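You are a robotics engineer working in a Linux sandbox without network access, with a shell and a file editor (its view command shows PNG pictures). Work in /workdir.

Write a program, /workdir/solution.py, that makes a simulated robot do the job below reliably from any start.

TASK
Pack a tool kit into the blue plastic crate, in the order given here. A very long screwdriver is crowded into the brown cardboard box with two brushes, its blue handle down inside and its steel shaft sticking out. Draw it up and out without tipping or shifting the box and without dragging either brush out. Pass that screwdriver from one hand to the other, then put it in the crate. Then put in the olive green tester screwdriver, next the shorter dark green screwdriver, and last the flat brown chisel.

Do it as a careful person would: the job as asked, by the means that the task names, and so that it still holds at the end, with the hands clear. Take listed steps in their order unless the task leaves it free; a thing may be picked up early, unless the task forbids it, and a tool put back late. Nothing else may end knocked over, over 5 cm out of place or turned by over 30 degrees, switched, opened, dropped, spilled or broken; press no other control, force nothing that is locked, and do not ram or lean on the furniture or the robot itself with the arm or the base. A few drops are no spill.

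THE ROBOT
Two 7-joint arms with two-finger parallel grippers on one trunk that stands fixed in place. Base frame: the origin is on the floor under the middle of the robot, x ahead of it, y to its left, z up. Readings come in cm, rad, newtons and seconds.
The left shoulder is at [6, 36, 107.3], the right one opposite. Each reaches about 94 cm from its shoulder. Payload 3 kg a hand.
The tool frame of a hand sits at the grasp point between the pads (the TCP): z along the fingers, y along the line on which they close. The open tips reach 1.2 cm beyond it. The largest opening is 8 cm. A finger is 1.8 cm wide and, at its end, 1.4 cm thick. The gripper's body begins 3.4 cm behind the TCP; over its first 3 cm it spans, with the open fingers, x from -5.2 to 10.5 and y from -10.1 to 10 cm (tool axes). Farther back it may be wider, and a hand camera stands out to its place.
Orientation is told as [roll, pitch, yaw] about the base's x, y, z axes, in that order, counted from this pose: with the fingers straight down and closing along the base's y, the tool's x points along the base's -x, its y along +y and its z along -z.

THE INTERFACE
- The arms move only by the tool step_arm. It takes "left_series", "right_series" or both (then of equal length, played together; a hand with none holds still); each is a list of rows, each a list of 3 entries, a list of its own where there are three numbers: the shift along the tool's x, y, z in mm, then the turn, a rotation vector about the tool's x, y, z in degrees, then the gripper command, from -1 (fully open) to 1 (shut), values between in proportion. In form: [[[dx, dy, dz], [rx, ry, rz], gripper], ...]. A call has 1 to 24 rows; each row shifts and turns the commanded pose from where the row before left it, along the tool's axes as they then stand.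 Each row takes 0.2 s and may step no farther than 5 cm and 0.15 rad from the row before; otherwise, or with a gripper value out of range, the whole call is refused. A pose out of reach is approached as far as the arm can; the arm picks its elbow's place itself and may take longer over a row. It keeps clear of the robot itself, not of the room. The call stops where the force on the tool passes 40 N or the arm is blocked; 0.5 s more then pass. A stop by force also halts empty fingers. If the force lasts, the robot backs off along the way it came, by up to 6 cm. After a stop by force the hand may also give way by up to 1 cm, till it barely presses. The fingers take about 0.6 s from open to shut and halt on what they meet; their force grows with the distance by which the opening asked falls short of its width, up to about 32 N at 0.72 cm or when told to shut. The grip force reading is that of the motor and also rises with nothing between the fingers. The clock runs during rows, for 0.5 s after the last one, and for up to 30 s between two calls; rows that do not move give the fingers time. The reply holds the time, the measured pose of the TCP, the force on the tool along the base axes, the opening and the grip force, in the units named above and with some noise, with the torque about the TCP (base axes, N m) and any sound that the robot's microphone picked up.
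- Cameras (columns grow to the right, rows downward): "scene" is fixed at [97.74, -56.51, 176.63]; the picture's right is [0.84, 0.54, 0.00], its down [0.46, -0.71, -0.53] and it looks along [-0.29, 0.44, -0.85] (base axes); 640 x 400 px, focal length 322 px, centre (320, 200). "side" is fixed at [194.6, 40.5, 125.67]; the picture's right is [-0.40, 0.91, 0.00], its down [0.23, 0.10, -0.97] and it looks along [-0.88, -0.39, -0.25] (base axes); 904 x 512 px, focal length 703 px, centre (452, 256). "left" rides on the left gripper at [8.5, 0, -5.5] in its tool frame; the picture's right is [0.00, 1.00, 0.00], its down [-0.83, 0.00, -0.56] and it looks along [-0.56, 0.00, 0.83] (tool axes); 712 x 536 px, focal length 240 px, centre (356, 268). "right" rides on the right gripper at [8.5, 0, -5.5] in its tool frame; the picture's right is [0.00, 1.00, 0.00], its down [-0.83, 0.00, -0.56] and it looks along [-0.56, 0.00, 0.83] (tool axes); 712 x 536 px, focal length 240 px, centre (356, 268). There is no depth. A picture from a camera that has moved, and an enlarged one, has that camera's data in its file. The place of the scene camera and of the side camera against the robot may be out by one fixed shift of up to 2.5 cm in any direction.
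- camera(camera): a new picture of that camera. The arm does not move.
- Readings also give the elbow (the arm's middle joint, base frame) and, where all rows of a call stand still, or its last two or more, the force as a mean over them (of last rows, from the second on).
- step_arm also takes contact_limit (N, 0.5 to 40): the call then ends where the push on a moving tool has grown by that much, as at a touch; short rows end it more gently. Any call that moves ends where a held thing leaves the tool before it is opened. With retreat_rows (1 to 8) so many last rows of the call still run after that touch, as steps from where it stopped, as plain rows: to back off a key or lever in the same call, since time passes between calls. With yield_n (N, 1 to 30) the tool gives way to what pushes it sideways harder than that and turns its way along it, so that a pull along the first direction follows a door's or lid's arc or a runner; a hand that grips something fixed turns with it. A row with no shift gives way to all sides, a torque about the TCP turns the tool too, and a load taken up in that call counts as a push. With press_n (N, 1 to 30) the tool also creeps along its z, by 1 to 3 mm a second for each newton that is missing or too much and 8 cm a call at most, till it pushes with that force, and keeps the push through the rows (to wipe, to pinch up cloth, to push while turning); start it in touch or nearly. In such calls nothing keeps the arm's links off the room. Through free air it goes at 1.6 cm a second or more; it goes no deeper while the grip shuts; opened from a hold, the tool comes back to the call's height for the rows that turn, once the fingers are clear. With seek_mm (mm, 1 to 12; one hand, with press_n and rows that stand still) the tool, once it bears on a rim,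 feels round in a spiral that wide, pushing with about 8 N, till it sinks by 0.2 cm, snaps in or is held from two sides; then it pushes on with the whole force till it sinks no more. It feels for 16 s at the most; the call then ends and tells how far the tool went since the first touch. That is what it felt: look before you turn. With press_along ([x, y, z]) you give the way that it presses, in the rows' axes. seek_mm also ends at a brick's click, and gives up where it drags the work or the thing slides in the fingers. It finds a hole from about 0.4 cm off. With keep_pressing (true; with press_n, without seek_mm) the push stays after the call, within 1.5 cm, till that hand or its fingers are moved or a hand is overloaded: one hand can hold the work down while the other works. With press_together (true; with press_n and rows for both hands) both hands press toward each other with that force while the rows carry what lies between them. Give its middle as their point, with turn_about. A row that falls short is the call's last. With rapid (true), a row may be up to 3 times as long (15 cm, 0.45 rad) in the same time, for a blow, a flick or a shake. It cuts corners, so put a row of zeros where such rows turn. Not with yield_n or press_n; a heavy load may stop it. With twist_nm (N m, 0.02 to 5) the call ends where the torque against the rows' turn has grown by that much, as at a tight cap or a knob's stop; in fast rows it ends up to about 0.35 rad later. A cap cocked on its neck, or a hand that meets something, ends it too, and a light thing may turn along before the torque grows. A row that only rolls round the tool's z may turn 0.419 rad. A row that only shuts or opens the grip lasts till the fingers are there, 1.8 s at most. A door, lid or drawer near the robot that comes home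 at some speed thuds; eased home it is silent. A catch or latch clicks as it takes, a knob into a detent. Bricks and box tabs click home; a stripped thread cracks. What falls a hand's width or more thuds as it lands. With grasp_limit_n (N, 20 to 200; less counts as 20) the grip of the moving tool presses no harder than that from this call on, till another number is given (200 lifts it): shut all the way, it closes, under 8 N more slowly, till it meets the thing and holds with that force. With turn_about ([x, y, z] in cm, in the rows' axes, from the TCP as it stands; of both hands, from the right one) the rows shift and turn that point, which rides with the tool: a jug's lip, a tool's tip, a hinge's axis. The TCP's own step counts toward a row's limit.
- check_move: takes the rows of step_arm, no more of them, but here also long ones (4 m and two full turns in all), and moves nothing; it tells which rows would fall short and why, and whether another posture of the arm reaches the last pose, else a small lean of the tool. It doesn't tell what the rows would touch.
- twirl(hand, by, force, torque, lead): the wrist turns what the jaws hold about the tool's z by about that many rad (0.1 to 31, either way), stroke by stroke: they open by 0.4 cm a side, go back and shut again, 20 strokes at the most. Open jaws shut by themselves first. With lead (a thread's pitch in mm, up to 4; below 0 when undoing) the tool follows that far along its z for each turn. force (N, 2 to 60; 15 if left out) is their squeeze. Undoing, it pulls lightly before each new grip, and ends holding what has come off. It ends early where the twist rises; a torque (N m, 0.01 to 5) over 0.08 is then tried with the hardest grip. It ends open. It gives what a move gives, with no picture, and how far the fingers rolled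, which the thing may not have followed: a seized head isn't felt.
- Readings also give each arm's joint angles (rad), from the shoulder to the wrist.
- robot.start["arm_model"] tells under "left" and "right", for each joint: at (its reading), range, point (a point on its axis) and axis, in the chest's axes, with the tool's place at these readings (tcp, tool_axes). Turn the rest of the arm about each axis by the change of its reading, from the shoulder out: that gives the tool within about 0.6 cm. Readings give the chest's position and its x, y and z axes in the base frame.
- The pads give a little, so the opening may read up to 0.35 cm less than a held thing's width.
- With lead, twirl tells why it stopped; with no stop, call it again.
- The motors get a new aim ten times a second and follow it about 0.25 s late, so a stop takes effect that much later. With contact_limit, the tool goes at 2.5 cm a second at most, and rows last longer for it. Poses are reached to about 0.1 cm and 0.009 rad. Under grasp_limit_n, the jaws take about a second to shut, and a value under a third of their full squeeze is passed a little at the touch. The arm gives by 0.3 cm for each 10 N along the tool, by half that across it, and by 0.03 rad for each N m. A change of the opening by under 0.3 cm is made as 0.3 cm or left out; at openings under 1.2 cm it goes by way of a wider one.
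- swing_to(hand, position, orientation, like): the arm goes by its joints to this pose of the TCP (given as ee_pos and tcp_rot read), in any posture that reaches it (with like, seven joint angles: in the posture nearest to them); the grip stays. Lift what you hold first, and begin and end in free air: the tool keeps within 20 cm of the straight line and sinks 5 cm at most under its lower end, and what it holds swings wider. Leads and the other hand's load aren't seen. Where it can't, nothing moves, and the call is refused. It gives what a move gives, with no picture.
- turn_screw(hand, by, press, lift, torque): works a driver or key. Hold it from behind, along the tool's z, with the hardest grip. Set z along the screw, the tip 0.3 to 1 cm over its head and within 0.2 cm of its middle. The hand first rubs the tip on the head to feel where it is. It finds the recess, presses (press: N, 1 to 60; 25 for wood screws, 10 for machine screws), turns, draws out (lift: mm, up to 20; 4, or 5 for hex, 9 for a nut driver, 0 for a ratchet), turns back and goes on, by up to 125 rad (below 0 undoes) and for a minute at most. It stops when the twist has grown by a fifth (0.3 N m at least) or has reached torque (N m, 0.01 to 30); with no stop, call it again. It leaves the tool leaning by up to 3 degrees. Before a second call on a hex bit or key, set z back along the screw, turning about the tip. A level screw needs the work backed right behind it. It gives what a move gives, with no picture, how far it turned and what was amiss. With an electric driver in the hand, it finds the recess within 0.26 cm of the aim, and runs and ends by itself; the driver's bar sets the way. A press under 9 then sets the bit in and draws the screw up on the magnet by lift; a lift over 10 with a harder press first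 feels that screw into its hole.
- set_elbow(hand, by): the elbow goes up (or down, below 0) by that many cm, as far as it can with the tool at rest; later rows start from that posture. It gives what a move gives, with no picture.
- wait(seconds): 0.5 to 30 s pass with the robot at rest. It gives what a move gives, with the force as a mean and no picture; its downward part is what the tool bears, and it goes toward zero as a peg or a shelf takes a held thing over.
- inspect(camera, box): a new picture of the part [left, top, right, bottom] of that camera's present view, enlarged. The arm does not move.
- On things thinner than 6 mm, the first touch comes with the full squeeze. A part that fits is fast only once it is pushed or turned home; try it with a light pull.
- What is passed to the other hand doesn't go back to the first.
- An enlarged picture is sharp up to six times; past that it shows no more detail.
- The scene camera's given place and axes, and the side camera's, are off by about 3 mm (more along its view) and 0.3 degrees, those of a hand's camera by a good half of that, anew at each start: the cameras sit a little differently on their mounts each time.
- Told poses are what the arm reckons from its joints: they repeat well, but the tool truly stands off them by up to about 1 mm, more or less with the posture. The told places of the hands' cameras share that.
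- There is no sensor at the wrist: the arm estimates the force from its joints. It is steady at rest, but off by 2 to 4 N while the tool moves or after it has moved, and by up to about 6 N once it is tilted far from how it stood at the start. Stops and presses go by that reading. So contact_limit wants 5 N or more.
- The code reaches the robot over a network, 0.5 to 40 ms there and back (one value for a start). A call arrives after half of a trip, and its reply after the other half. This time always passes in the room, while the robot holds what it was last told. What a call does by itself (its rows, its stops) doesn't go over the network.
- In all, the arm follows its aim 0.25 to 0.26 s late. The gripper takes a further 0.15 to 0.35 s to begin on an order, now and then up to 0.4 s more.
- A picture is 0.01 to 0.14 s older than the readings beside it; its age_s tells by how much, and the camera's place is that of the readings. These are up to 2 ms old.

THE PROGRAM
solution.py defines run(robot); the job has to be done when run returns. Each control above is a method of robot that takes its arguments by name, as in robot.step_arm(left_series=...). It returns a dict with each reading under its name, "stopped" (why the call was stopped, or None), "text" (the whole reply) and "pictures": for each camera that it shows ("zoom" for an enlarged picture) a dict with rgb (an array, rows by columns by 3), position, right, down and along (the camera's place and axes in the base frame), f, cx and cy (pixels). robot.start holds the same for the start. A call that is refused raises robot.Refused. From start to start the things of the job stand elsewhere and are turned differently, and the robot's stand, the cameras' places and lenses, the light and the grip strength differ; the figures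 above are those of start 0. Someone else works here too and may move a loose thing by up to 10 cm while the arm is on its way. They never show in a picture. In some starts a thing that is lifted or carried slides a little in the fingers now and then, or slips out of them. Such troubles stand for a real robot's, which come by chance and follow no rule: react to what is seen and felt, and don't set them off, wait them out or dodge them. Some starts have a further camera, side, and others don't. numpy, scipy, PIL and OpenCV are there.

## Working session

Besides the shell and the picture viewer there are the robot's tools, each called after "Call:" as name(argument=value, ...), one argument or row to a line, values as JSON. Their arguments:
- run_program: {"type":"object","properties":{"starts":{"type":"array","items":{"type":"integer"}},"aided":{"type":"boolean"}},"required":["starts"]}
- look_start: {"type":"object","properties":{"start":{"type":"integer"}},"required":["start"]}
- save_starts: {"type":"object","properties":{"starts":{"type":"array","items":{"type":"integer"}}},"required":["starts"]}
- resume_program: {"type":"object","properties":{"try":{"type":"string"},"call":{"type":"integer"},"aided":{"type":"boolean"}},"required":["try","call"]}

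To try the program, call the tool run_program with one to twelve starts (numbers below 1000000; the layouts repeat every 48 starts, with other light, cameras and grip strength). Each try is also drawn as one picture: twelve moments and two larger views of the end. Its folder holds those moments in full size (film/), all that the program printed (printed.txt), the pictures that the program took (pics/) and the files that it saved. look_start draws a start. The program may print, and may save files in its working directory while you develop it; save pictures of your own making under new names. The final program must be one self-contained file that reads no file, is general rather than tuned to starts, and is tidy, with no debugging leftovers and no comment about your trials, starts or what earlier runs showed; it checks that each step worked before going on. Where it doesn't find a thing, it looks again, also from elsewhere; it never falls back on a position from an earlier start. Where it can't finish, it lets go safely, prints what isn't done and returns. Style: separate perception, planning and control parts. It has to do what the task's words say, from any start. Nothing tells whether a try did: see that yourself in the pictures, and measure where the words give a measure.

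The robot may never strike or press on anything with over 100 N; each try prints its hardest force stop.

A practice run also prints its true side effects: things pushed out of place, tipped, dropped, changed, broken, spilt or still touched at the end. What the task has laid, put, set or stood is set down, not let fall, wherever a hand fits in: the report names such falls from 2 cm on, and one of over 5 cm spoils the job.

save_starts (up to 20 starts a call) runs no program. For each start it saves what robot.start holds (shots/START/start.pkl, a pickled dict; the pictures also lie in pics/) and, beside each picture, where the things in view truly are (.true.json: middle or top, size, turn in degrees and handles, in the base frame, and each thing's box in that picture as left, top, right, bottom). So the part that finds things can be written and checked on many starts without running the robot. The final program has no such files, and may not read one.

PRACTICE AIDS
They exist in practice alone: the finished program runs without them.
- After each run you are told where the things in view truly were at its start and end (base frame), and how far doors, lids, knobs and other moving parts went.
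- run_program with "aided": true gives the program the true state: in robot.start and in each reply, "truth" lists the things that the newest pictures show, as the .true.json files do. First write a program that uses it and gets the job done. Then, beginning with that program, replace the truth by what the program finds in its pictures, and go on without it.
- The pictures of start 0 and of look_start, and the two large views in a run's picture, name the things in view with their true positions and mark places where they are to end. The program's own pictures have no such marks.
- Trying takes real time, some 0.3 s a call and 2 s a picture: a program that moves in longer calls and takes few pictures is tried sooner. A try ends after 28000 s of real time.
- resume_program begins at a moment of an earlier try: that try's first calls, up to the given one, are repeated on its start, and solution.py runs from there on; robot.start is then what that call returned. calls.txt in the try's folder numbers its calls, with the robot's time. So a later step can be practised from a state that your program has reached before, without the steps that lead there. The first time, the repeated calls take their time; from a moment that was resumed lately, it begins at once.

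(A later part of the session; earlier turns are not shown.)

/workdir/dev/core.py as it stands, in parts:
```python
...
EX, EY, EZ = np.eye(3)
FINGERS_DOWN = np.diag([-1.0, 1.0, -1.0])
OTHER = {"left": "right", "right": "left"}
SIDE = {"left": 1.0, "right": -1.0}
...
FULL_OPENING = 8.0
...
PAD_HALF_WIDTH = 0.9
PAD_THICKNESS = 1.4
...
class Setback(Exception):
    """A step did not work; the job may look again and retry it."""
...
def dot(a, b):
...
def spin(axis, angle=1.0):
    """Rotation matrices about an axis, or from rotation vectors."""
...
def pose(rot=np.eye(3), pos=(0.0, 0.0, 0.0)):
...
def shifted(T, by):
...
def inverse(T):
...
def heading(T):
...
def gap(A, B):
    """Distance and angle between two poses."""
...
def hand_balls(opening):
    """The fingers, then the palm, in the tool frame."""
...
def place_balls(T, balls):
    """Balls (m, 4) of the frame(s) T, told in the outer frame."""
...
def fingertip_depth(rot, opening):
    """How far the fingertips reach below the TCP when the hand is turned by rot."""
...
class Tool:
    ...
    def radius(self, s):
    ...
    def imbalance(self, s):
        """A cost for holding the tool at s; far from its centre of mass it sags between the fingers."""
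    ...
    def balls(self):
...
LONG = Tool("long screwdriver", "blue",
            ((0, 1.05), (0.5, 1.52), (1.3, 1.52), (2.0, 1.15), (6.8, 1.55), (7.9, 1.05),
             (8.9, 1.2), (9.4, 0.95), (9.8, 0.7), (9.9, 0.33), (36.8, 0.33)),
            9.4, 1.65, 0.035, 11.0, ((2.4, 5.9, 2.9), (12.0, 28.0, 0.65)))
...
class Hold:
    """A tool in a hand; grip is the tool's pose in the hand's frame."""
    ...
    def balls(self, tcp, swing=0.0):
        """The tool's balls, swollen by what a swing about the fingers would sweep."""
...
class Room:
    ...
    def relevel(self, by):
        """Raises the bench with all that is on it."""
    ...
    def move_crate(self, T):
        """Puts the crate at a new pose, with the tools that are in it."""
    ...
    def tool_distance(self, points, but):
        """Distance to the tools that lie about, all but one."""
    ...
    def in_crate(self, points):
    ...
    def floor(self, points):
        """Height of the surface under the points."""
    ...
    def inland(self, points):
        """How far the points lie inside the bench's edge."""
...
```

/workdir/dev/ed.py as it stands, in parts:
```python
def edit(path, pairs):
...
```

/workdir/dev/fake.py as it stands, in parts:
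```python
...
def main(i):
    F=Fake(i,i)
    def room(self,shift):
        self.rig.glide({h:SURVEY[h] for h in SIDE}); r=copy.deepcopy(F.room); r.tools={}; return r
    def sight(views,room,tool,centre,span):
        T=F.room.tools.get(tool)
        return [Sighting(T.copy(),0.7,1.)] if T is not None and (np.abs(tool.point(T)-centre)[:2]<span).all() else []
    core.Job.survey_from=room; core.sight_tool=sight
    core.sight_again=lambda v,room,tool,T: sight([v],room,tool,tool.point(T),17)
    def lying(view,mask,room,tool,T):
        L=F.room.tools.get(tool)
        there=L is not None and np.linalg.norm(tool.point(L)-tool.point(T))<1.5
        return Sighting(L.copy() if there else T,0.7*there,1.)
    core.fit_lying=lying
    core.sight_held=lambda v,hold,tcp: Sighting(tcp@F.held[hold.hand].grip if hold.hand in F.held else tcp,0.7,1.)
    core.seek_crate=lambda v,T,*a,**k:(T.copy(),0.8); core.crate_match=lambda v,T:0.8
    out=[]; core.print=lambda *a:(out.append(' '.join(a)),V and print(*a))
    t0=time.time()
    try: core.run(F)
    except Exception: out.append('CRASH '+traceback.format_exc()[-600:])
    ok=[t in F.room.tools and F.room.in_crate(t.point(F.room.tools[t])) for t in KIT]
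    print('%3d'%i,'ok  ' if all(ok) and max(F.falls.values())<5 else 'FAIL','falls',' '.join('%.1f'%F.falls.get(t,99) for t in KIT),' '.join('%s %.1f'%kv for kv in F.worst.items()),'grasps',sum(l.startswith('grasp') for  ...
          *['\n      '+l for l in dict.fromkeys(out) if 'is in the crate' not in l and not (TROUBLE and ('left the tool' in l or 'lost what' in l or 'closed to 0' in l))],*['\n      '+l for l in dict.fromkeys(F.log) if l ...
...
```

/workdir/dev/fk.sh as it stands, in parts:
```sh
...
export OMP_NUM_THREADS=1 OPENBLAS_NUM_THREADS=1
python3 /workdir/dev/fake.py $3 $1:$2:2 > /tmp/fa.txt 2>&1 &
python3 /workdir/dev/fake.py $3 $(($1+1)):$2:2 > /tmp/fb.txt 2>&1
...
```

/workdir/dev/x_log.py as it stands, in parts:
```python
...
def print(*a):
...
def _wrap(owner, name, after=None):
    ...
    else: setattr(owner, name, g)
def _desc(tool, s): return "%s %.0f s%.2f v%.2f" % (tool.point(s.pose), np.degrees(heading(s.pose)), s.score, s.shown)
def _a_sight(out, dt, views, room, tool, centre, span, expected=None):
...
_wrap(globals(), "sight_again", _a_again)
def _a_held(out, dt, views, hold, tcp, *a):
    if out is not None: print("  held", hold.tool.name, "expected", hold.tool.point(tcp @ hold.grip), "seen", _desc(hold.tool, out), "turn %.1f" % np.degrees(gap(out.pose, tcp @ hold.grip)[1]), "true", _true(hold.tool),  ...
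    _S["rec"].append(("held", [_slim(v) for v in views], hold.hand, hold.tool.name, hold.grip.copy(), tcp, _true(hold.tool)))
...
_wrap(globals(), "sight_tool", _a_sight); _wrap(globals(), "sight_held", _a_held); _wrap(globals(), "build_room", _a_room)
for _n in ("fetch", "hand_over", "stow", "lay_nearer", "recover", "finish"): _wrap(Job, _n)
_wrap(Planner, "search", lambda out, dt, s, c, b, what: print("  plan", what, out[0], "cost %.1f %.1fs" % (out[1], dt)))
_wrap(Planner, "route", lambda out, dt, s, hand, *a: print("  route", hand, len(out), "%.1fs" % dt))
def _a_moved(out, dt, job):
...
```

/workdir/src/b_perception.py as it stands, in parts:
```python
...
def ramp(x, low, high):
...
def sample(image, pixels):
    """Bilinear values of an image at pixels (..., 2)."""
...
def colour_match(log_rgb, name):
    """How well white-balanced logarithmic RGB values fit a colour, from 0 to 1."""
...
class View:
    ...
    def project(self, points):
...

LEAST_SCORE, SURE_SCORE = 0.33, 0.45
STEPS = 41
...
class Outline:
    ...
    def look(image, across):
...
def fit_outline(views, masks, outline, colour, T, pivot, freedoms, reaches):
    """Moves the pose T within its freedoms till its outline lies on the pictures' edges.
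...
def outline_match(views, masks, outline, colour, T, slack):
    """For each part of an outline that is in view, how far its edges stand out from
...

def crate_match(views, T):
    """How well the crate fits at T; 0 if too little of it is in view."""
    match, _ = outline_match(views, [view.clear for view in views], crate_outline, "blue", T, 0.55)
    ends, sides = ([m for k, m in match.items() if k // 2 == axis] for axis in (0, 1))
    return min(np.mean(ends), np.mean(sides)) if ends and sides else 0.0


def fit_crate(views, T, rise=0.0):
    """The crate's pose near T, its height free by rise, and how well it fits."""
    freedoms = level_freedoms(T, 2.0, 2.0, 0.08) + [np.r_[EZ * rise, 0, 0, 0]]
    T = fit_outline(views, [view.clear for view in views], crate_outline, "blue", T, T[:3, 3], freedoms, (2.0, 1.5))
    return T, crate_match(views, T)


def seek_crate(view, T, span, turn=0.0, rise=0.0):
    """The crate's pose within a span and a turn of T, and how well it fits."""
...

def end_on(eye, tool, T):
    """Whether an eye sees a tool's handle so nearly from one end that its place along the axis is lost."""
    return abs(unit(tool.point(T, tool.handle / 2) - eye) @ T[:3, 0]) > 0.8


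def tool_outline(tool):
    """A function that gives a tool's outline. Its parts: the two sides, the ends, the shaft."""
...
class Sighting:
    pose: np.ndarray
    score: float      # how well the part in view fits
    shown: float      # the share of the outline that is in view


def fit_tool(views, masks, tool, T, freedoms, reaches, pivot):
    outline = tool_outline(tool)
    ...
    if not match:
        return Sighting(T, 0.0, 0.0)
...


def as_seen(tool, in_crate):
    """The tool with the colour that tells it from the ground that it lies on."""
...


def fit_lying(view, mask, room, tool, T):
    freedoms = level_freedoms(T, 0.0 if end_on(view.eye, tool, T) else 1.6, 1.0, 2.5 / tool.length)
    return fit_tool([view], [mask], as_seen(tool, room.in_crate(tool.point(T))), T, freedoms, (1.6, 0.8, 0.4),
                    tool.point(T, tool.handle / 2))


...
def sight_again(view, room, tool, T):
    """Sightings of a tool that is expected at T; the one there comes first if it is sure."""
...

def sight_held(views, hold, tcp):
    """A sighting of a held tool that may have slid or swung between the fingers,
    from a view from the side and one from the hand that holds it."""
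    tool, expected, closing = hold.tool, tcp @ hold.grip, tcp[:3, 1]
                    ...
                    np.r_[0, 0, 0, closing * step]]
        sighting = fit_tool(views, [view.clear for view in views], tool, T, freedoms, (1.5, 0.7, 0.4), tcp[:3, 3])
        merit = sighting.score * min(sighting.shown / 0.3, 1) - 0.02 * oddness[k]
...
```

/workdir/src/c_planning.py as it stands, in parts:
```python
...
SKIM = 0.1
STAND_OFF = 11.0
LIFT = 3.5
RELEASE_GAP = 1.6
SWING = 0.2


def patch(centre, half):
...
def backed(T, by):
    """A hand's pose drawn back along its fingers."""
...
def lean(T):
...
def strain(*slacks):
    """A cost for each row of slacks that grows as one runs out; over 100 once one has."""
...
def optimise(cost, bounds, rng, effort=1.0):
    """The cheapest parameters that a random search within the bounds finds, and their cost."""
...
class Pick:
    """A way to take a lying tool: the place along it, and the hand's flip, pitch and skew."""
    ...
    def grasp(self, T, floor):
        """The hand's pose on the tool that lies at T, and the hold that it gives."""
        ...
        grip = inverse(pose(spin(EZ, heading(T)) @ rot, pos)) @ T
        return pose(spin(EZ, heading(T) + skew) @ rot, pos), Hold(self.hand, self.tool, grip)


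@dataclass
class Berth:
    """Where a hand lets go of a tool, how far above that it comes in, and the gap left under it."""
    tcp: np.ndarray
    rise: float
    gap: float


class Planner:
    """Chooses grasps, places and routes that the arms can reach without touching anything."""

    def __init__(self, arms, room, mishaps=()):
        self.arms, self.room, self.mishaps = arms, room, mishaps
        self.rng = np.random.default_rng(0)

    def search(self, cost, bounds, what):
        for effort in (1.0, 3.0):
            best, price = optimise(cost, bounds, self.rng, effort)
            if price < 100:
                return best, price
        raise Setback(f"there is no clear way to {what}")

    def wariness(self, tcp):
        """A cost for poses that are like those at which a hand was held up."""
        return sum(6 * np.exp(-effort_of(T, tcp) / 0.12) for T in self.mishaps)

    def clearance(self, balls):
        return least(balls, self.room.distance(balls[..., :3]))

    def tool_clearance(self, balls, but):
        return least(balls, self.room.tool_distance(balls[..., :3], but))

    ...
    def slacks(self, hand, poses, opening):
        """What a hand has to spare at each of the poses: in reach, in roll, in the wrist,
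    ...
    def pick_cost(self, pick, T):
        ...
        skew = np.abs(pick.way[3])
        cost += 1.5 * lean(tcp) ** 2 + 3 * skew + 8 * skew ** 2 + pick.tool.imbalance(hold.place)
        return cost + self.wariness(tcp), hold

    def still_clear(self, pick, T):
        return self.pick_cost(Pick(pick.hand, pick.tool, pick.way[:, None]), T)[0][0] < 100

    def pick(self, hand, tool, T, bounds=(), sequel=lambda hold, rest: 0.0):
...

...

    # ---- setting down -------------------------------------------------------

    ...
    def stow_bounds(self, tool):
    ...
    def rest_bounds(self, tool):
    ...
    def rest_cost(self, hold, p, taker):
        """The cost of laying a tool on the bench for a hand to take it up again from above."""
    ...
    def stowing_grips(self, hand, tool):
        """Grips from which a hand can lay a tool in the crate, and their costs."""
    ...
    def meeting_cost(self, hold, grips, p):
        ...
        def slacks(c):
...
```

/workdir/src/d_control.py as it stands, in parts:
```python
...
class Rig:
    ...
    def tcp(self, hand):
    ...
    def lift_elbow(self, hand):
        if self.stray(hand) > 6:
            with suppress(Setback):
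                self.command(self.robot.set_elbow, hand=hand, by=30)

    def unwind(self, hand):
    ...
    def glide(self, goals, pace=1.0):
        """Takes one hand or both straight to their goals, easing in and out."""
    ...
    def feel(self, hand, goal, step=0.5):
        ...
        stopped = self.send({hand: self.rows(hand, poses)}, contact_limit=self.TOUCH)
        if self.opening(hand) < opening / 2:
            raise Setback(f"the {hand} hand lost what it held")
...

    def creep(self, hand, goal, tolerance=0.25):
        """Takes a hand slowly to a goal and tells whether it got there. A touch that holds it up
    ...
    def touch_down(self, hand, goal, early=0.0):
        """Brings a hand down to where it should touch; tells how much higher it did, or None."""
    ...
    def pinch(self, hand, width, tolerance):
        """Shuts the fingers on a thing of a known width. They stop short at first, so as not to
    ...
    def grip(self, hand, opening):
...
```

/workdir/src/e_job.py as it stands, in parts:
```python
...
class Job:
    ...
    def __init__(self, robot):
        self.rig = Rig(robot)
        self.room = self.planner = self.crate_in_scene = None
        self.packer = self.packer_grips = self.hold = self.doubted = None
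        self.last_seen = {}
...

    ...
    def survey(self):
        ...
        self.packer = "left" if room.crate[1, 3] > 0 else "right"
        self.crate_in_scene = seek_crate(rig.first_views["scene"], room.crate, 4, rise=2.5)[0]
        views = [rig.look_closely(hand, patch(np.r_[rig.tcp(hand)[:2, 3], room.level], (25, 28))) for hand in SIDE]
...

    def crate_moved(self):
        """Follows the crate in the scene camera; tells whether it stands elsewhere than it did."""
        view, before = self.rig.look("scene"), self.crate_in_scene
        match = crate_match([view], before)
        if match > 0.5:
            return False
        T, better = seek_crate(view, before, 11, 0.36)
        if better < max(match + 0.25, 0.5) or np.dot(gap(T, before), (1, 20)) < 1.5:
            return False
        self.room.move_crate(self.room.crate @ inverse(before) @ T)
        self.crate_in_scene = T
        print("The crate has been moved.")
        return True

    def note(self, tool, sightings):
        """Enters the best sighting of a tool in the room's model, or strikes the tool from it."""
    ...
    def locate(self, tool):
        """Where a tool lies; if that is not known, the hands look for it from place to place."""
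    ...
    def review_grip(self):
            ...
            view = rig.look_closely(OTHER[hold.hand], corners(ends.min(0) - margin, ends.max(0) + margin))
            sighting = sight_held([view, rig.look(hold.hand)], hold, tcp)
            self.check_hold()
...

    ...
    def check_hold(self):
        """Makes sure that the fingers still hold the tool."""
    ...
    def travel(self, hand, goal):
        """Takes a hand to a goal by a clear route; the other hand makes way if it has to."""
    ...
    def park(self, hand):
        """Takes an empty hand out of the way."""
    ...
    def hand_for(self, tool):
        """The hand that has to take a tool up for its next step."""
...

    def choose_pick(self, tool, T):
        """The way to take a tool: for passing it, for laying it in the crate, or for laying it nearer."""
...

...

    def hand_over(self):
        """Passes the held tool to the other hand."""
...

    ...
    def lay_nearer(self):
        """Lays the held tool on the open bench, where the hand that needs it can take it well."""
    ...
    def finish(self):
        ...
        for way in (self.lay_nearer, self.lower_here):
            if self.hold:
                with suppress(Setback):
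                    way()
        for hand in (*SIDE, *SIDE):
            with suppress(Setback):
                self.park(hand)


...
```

```bash
cd /workdir && dev/py - <<'E'
from ed import edit
edit('b_perception.py',[
('def crate_match(views, T):','def fit_crate(','''def crate_match(views, T, masks=None):
    """How well the crate fits at T; 0 if too little of it is in view."""
    match, _ = outline_match(views, masks or [view.clear for view in views], crate_outline, "blue", T, 0.55)
    ends, sides = ([m for k, m in match.items() if k // 2 == axis] for axis in (0, 1))
    return min(np.mean(ends), np.mean(sides)) if ends and sides else 0.0


'''),
('def end_on(eye','''def follow_crate(view, earlier, T):
    """The crate's new pose if it has left the pose T, at which an earlier view of the same camera shows it."""
    masks = [view.clear * earlier.clear]
    if crate_match([view], T, masks) >= crate_match([earlier], T, masks) - 0.3:
        return None
    moved, match = seek_crate(view, T, 11, 0.36)
    fresh = match > max(0.5, crate_match([earlier], moved, masks) + 0.3)
    return moved if fresh and np.dot(gap(moved, T), (1, 20)) > 1.5 else None


def end_on(eye'''),
('''    score: float      # how well the part in view fits
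    shown: float      # the share of the outline that is in view
''','''    score: float      # how well the part in view fits, in outline and in colour
    edges: float      # how well its outline alone fits
    shown: float      # the share of the outline that is in view
'''),
('def fit_tool(views','def as_seen(','''def fit_tool(view, mask, tool, T, freedoms, reaches, pivot):
    outline = tool_outline(tool)
    T = fit_outline([view], [mask], outline, tool.colour, T, pivot, freedoms, reaches)
    match, shown = outline_match([view], [mask], outline, tool.colour, T, 0.2)
    if not match:
        return Sighting(T, 0.0, 0.0, 0.0)
    spine = tool.point(T, np.linspace(0.1, 0.9, 12) * tool.handle)
    skin = view.project(np.vstack([spine + T[:3, 1] * k * tool.radius(2.0) for k in (-0.5, 0, 0.5)]))
    tint = colour_match(sample(view.log, skin), tool.colour)[sample(mask, skin) > 0.99]
    tint = ramp(tint.mean(), 0.3, 0.7) if len(tint) > 5 else 1.0
    edges = np.mean(list(match.values()))
    return Sighting(T, tint * (edges + min(match.values())) / 2, edges, shown)


'''),
('''fit_tool([view], [mask], as_seen(tool, room.in_crate(tool.point(T))), T, freedoms''','''fit_tool(view, mask, as_seen(tool, room.in_crate(tool.point(T))), T, freedoms'''),
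('''def sight_held(views, hold, tcp):
    """A sighting of a held tool that may have slid or swung between the fingers,
    from a view from the side and one from the hand that holds it."""''','''def sight_held(view, hold, tcp):
    """A sighting, in a view from the side, of a held tool that may have slid or swung between the fingers."""'''),
('fit_tool(views, [view.clear for view in views], tool, T, freedoms','fit_tool(view, view.clear, tool, T, freedoms'),
('LEAST_SCORE, SURE_SCORE = 0.33, 0.45','LEAST_EDGES, LEAST_SCORE, SURE_SCORE = 0.28, 0.33, 0.45'),
])
edit('c_planning.py',[
('''        return pose(spin(EZ, heading(T) + skew) @ rot, pos), Hold(self.hand, self.tool, grip)

''','''        return pose(spin(EZ, heading(T) + skew) @ rot, pos), Hold(self.hand, self.tool, grip)

    def aim(self, T, floor):
        return self.grasp(T, floor)[0]


@dataclass
class Nudge:
    """A way to push a lying tool with one open finger: the place along it (beyond it for its ends),
    the side, the push's veer and length, and the hand's yaw, pitch and roll."""
    hand: str
    tool: Tool
    way: np.ndarray
    opening = FULL_OPENING

    def stroke(self, T, floor):
        """The hand's pose beside the tool that lies at T, the point that it pushes, and the push."""
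        place, side, veer, length, yaw, pitch, roll = self.way
        s = np.clip(place, 0, self.tool.length)
        endwise = s != place
        inward = np.where(endwise, np.pi * (place > s), -np.copysign(np.pi / 2, side))
        normal, way = (spin(EZ, heading(T) + inward + turn)[..., 0] for turn in (0, veer))
        point = self.tool.point(T, s)
        finger = (point - normal * (PAD_HALF_WIDTH + ~endwise * self.tool.radius(s))[..., None] - NUDGE_GAP * way
                  + spin(EZ, heading(T))[:, 1] * (0.8 * side * endwise)[..., None])
        rot = spin(EZ, heading(T) + yaw) @ spin(EY, pitch) @ spin(EX, roll) @ FINGERS_DOWN
        pos = finger + rot[..., 1] * np.copysign((FULL_OPENING + PAD_THICKNESS) / 2, rot[..., 2, 1:2]) - 0.6 * rot[..., 2]
        pos[..., 2] = floor + SKIM + fingertip_depth(rot, FULL_OPENING)
        return pose(rot, pos), point, way * (length * np.where(endwise, 0.6, 1) + NUDGE_GAP)[..., None]

    def aim(self, T, floor):
        return self.stroke(T, floor)[0]

'''),
('SWING = 0.2\n','SWING = 0.2\nNUDGE_GAP = 0.9\n'),
('''        cost += 1.5 * lean(tcp) ** 2 + 3 * skew + 8 * skew ** 2 + pick.tool.imbalance(hold.place)
        return cost + self.wariness(tcp), hold

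    def still_clear(self, pick, T):
        return self.pick_cost(Pick(pick.hand, pick.tool, pick.way[:, None]), T)[0][0] < 100
''','''        cost += 1.5 * lean(tcp) ** 2 + 0.45 * skew * hold.lever + 8 * skew ** 2 + pick.tool.imbalance(hold.place)
        return cost + self.wariness(tcp), hold

    def still_clear(self, plan, T):
        """Whether a pick or a nudge is still free of everything with its tool at T."""
        plan = replace(plan, way=plan.way[:, None])
        return (self.pick_cost(plan, T)[0] if isinstance(plan, Pick) else self.nudge_cost(plan, T))[0] < 100
'''),
('''    # ---- setting down ---''','''    # ---- pushing a tool out into the open -------------------------------------

    def openness(self, points, tool):
        """How much room a hand has round points of a tool."""
        return np.minimum(np.minimum(self.room.distance(points + 3 * EZ), 3 * self.room.tool_distance(points, tool)), 11)

    def nudge_cost(self, nudge, T):
        tool = nudge.tool
        start, point, push = nudge.stroke(T, self.room.floor(tool.point(T)))
        poses = np.stack([backed(start, STAND_OFF), backed(start, 4), start, shifted(start, push),
                          backed(shifted(start, push), STAND_OFF)])
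        bodies = place_balls(poses, hand_balls(nudge.opening))
        lying, pushed = (place_balls(place, tool.balls()) for place in (T, shifted(T[None].repeat(len(push), 0), push)))
        gain = self.openness(point + push, tool) - self.openness(point, tool)
        cost = strain(self.slacks(nudge.hand, poses, nudge.opening).min(0) + (0, 0, 0, 0, 0, 0.3),
                      self.tool_clearance(bodies, tool).min(0), self.tool_clearance(bodies[:3], None).min(0),
                      self.clearance(pushed) - min(self.clearance(lying), 0), self.tool_clearance(pushed, tool) + 0.5,
                      self.room.inland(pushed).min(-1) / 2 - 0.5, gain - 0.5)
        return cost + 0.5 * lean(start) ** 2 + nudge.way[2] ** 2 + 0.1 * nudge.way[3] - 0.8 * gain + self.wariness(start)

    def nudge(self, hands, tool, T):
        """The best way to push a tool to where a hand has more room for it."""
        bounds = [(-tool.length / 3, tool.length * 4 / 3), (-1, 1), (-0.6, 0.6), (2, 7), (-np.pi, np.pi),
                  (-0.9, 0.9), (-0.4, 0.4)]
        found = [(*optimise(lambda p: self.nudge_cost(Nudge(hand, tool, p), T), bounds, self.rng, 4.0), hand)
                 for hand in hands]
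        way, price, hand = min(found, key=lambda option: option[1])
        if price > 90:
            raise Setback(f"there is no clear way to take the {tool.name} or to push it")
        return Nudge(hand, tool, way)

    # ---- setting down ---'''),
])
edit('d_control.py',[
('if self.opening(hand) < opening / 2:','if self.opening(hand) < 0.75 * opening and not self.asked[hand]:'),
])
edit('e_job.py',[
('self.room = self.planner = self.crate_in_scene = None','self.room = self.planner = self.crate_in_scene = None\n        self.scene = self.rig.first_views["scene"]'),
('seek_crate(rig.first_views["scene"], room.crate','seek_crate(self.scene, room.crate'),
('        view, before = self.rig.look("scene"), self.crate_in_scene','        print("The crate has been moved.")','''        view, before = self.rig.look("scene"), self.crate_in_scene
        T = follow_crate(view, self.scene, before)
        if T is None:
            return False
        self.room.move_crate(self.room.crate @ inverse(before) @ T)
        self.scene, self.crate_in_scene = view, T
'''),
('sight_held([view, rig.look(hold.hand)], hold, tcp)','sight_held(view, hold, tcp)'),
('    def choose_pick(self','    def hand_over(self','''    def choose_plan(self, tool, T):
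        """The way to take a tool, for passing it, for laying it in the crate or for laying it nearer;
        if there is none, the way to push it out into the open."""
        planner, hand = self.planner, self.hand_for(tool)
        if hand == self.packer:
            bounds, sequel = planner.stow_bounds(tool), planner.stow_cost
        else:
            self.packer_grips = grips = planner.stowing_grips(self.packer, tool)
            bounds, sequel = planner.MEETING_BOUNDS, lambda hold, p: planner.meeting_cost(hold, grips, p)
        best, price = None, np.inf
        with suppress(Setback):
            best, price = planner.pick(hand, tool, T, bounds, sequel)
        if price < 5 or (best and tool in self.relaid):
            return best
        price -= planner.stowing_grips(self.packer, tool)[1].min() + 3
        helpers = (hand,) if tool is LONG and self.passed else SIDE
        for helper in helpers:
            with suppress(Setback):
                pick, cost = planner.pick(helper, tool, T, planner.rest_bounds(tool),
                                          lambda hold, p: planner.rest_cost(hold, p, hand))
                if cost < price:
                    best, price = pick, cost
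                    best.relay = True
        return best or planner.nudge(helpers, tool, T)

    def last_look(self, hand, tool, T):
        """Makes sure that a tool still lies at T, by the fingers; a second look at the same place overrules it."""
        view = self.rig.look(hand)
        there = fit_lying(view, view.clear, self.room, tool, T)
        overruled = self.doubted is not None and gap(self.doubted, T)[0] < 1.0
        self.doubted = None
        if there.shown > 0.15 and there.edges < LEAST_EDGES and not overruled:
            self.doubted = T
            raise Setback(f"the {tool.name} no longer lies by the fingers")

    def approach(self, plan, expected):
        """Brings the fingers down to a tool and tells how it lies and how much higher the bench was felt;
        or None if a close look shows that the plan no longer suits it."""
        rig, room, hand, tool = self.rig, self.room, plan.hand, plan.tool
        self.park(OTHER[hand])
        rig.asked[hand] = float(plan.opening)
        planned = plan.aim(expected, room.floor(tool.point(expected)))
        self.travel(hand, backed(planned, STAND_OFF))
        T = self.note(tool, sight_again(rig.look(hand), room, tool, expected))
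        if T is None:
            raise Setback(f"the {tool.name} is not where it was seen")
        if tool.flat and T[:3, 0] @ expected[:3, 0] < 0:
            T = T @ pose(spin(EZ, np.pi), tool.length * EX)
        aim = plan.aim(T, room.floor(tool.point(T)))
        distance, angle = gap(aim, planned)
        if distance > 2.0 or angle > 0.25 or not self.planner.still_clear(plan, T):
            return None
        rig.glide({hand: backed(aim, STAND_OFF - 2)})
        error = rig.touch_down(hand, shifted(aim, -SKIM * EZ))
        if error is not None:
            rig.glide({hand: shifted(rig.tcp(hand), SKIM * EZ)})
        self.last_look(hand, tool, shifted(T, (error or 0.0) * EZ))
        return T, error or 0.0

    def take_up(self, pick, T, error):
        """Shuts the fingers on the tool that lies between them and lifts it."""
        rig, room, hand, tool = self.rig, self.room, pick.hand, pick.tool
        hold = pick.grasp(T, room.floor(tool.point(T)))[1]
        rig.pinch(hand, hold.width, 0.5 + 4 * abs(pick.way[3]))
        self.hold = hold
        del room.tools[tool]
        room.relevel(error)
        rig.creep(hand, shifted(rig.tcp(hand), LIFT * EZ))
        if pick.relay:
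            self.lay_nearer()

    def push(self, nudge, T):
        """Pushes the tool that lies by the finger; where it ends up has to be seen."""
        rig, hand = self.rig, nudge.hand
        del self.room.tools[nudge.tool]
        rig.creep(hand, shifted(rig.tcp(hand), nudge.stroke(T, self.room.level)[2] + SKIM * EZ), np.inf)
        rig.creep(hand, backed(rig.tcp(hand), STAND_OFF))

    def fetch(self, tool):
        """Takes a tool up, or pushes it to where it can be taken."""
        expected = self.locate(tool)
        plan = self.choose_plan(tool, expected)
        reached = self.approach(plan, expected)
        if reached and isinstance(plan, Pick):
            self.take_up(plan, *reached)
        elif reached:
            self.push(plan, reached[0])

'''),
('''        with suppress(Setback):
            self.check_hold()
        for hand in SIDE:''','''        if self.hold:
            with suppress(Setback):
                self.rig.grip(self.hold.hand, 0)
                self.check_hold()
        for hand in SIDE:'''),
])
s=open('dev/x_log.py').read()
s=s.replace("def _a_held(out, dt, views, hold, tcp, *a):\n","def _a_held(out, dt, view, hold, tcp, *a):\n    views = [view]\n")
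s=s.replace('"%s %.0f s%.2f v%.2f" % (tool.point(s.pose), np.degrees(heading(s.pose)), s.score, s.shown)','"%s %.0f s%.2f e%.2f v%.2f" % (tool.point(s.pose), np.degrees(heading(s.pose)), s.score, s.edges, s.shown)')
s=s.replace('("fetch", "hand_over"','("fetch", "push", "untangle", "hand_over"')
s=s.replace('_wrap(Planner, "route"','_wrap(Planner, "nudge", lambda out, dt, *a: print("  plan nudge", out.hand, out.way, "%.1fs" % dt))\n_wrap(Planner, "route"')
open('dev/x_log.py','w').write(s)
s=open('dev/fake.py').read()
s=s.replace(",0.7,1.)",",0.7,0.7,1.)").replace("0.7*there,1.)","0.7*there,0.7*there,1.)").replace("core.crate_match=lambda v,T:0.8","core.crate_match=lambda *a:0.8")
open('dev/fake.py','w').write(s)
E
python3 dev/build.py x_log.py; cat dev/t_plan.py | head -30
```

```text
2095 lines
import sys,time,pickle
sys.path.insert(0,'/workdir/dev')
from core import *
from tab import truth
from t_perc import true_room,NAMES
np.set_printoptions(precision=2,suppress=True,linewidth=200)
def setup(i):
    T=truth(i); s=pickle.load(open(f'/workdir/shots/{i}/start.pkl','rb'))
    chest=pose(np.array(s['chest axes']).T,s['chest position'])
    arms={h:Arm(h,s['arm_model'][h],chest) for h in SIDE}
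    room=true_room(T)
    for tool in KIT:
        t=T[NAMES[tool]]; room.tools[tool]=tool.lying_at(np.array(t['centre']),np.radians(t['yaw']),75.)
    return Planner(arms,room),room
def desc(P,hold,b):
    poses=np.stack([shifted(b.tcp,EZ*b.rise*k) for k in (0,.33,.67,1)])
    sl=P.slacks(hold.hand,poses,hold.width+RELEASE_GAP).min(0)
    T=b.tcp@hold.grip; t=hold.tool
    fall=t.point(T,t.balance)[2]-(76.2+t.lying-t.slope*t.balance)
    balls=hold.balls(b.tcp)
    return 'lean %2.0f fall %.1f reach %.1f hand %.1f arm %.1f load %.1f tools %.1f'%(np.degrees(lean(b.tcp)),fall,sl[0]/2,sl[3],sl[4],P.clearance(balls),min(9,P.tool_clearance(np.vstack([balls,place_balls(b.tcp,hand_balls(hold.width+RELEASE_GAP))]),t)))
def lay(room,hold,b):
    T=b.tcp@hold.grip; room.tools[hold.tool]=hold.tool.lying_at(hold.tool.point(T),heading(T),room.floor(hold.tool.point(T)))
if __name__=='__main__':
  for i in map(int,sys.argv[1:]):
    P,room=setup(i); t0=time.time()
    try:
        grips=P.stowing_grips('left',LONG); t1=time.time()
        pick,price=P.pick('right',LONG,room.tools[LONG],P.MEETING_BOUNDS,lambda h,p:P.meeting_cost(h,grips,p)); t2=time.time()
        tcp,hold=pick.grasp(room.tools[LONG],75.)
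```

```bash
cd /workdir && ls && wc -l src/*.py && ls dev
```

```text
dev
pics
runs
shots
solution.py
src
start0
   421 src/a_models.py
   593 src/b_perception.py
   495 src/c_planning.py
   167 src/d_control.py
   419 src/e_job.py
  2095 total
arm0.py
base.py
build.py
cloud150.pkl
cloud162.pkl
cloud164.pkl
cloud170.pkl
cloud180.pkl
cloud181.pkl
core.py
crops.py
data.py
draw.py
ed.py
fake.py
fk.sh
m1.png
mont.py
postures.pkl
prof.py
py
replay.py
room150.pkl
room162.pkl
room164.pkl
room170.pkl
room180.pkl
room181.pkl
show.py
st.py
t_col.py
t_dbg.py
t_held.py
t_last.py
t_perc.py
t_plan.py
t_post.py
t_route.py
t_scene.py
t_scene0.py
tab.py
x_elbow.py
x_hold.py
x_log.py
x_trace.py
x_untangle.py
```

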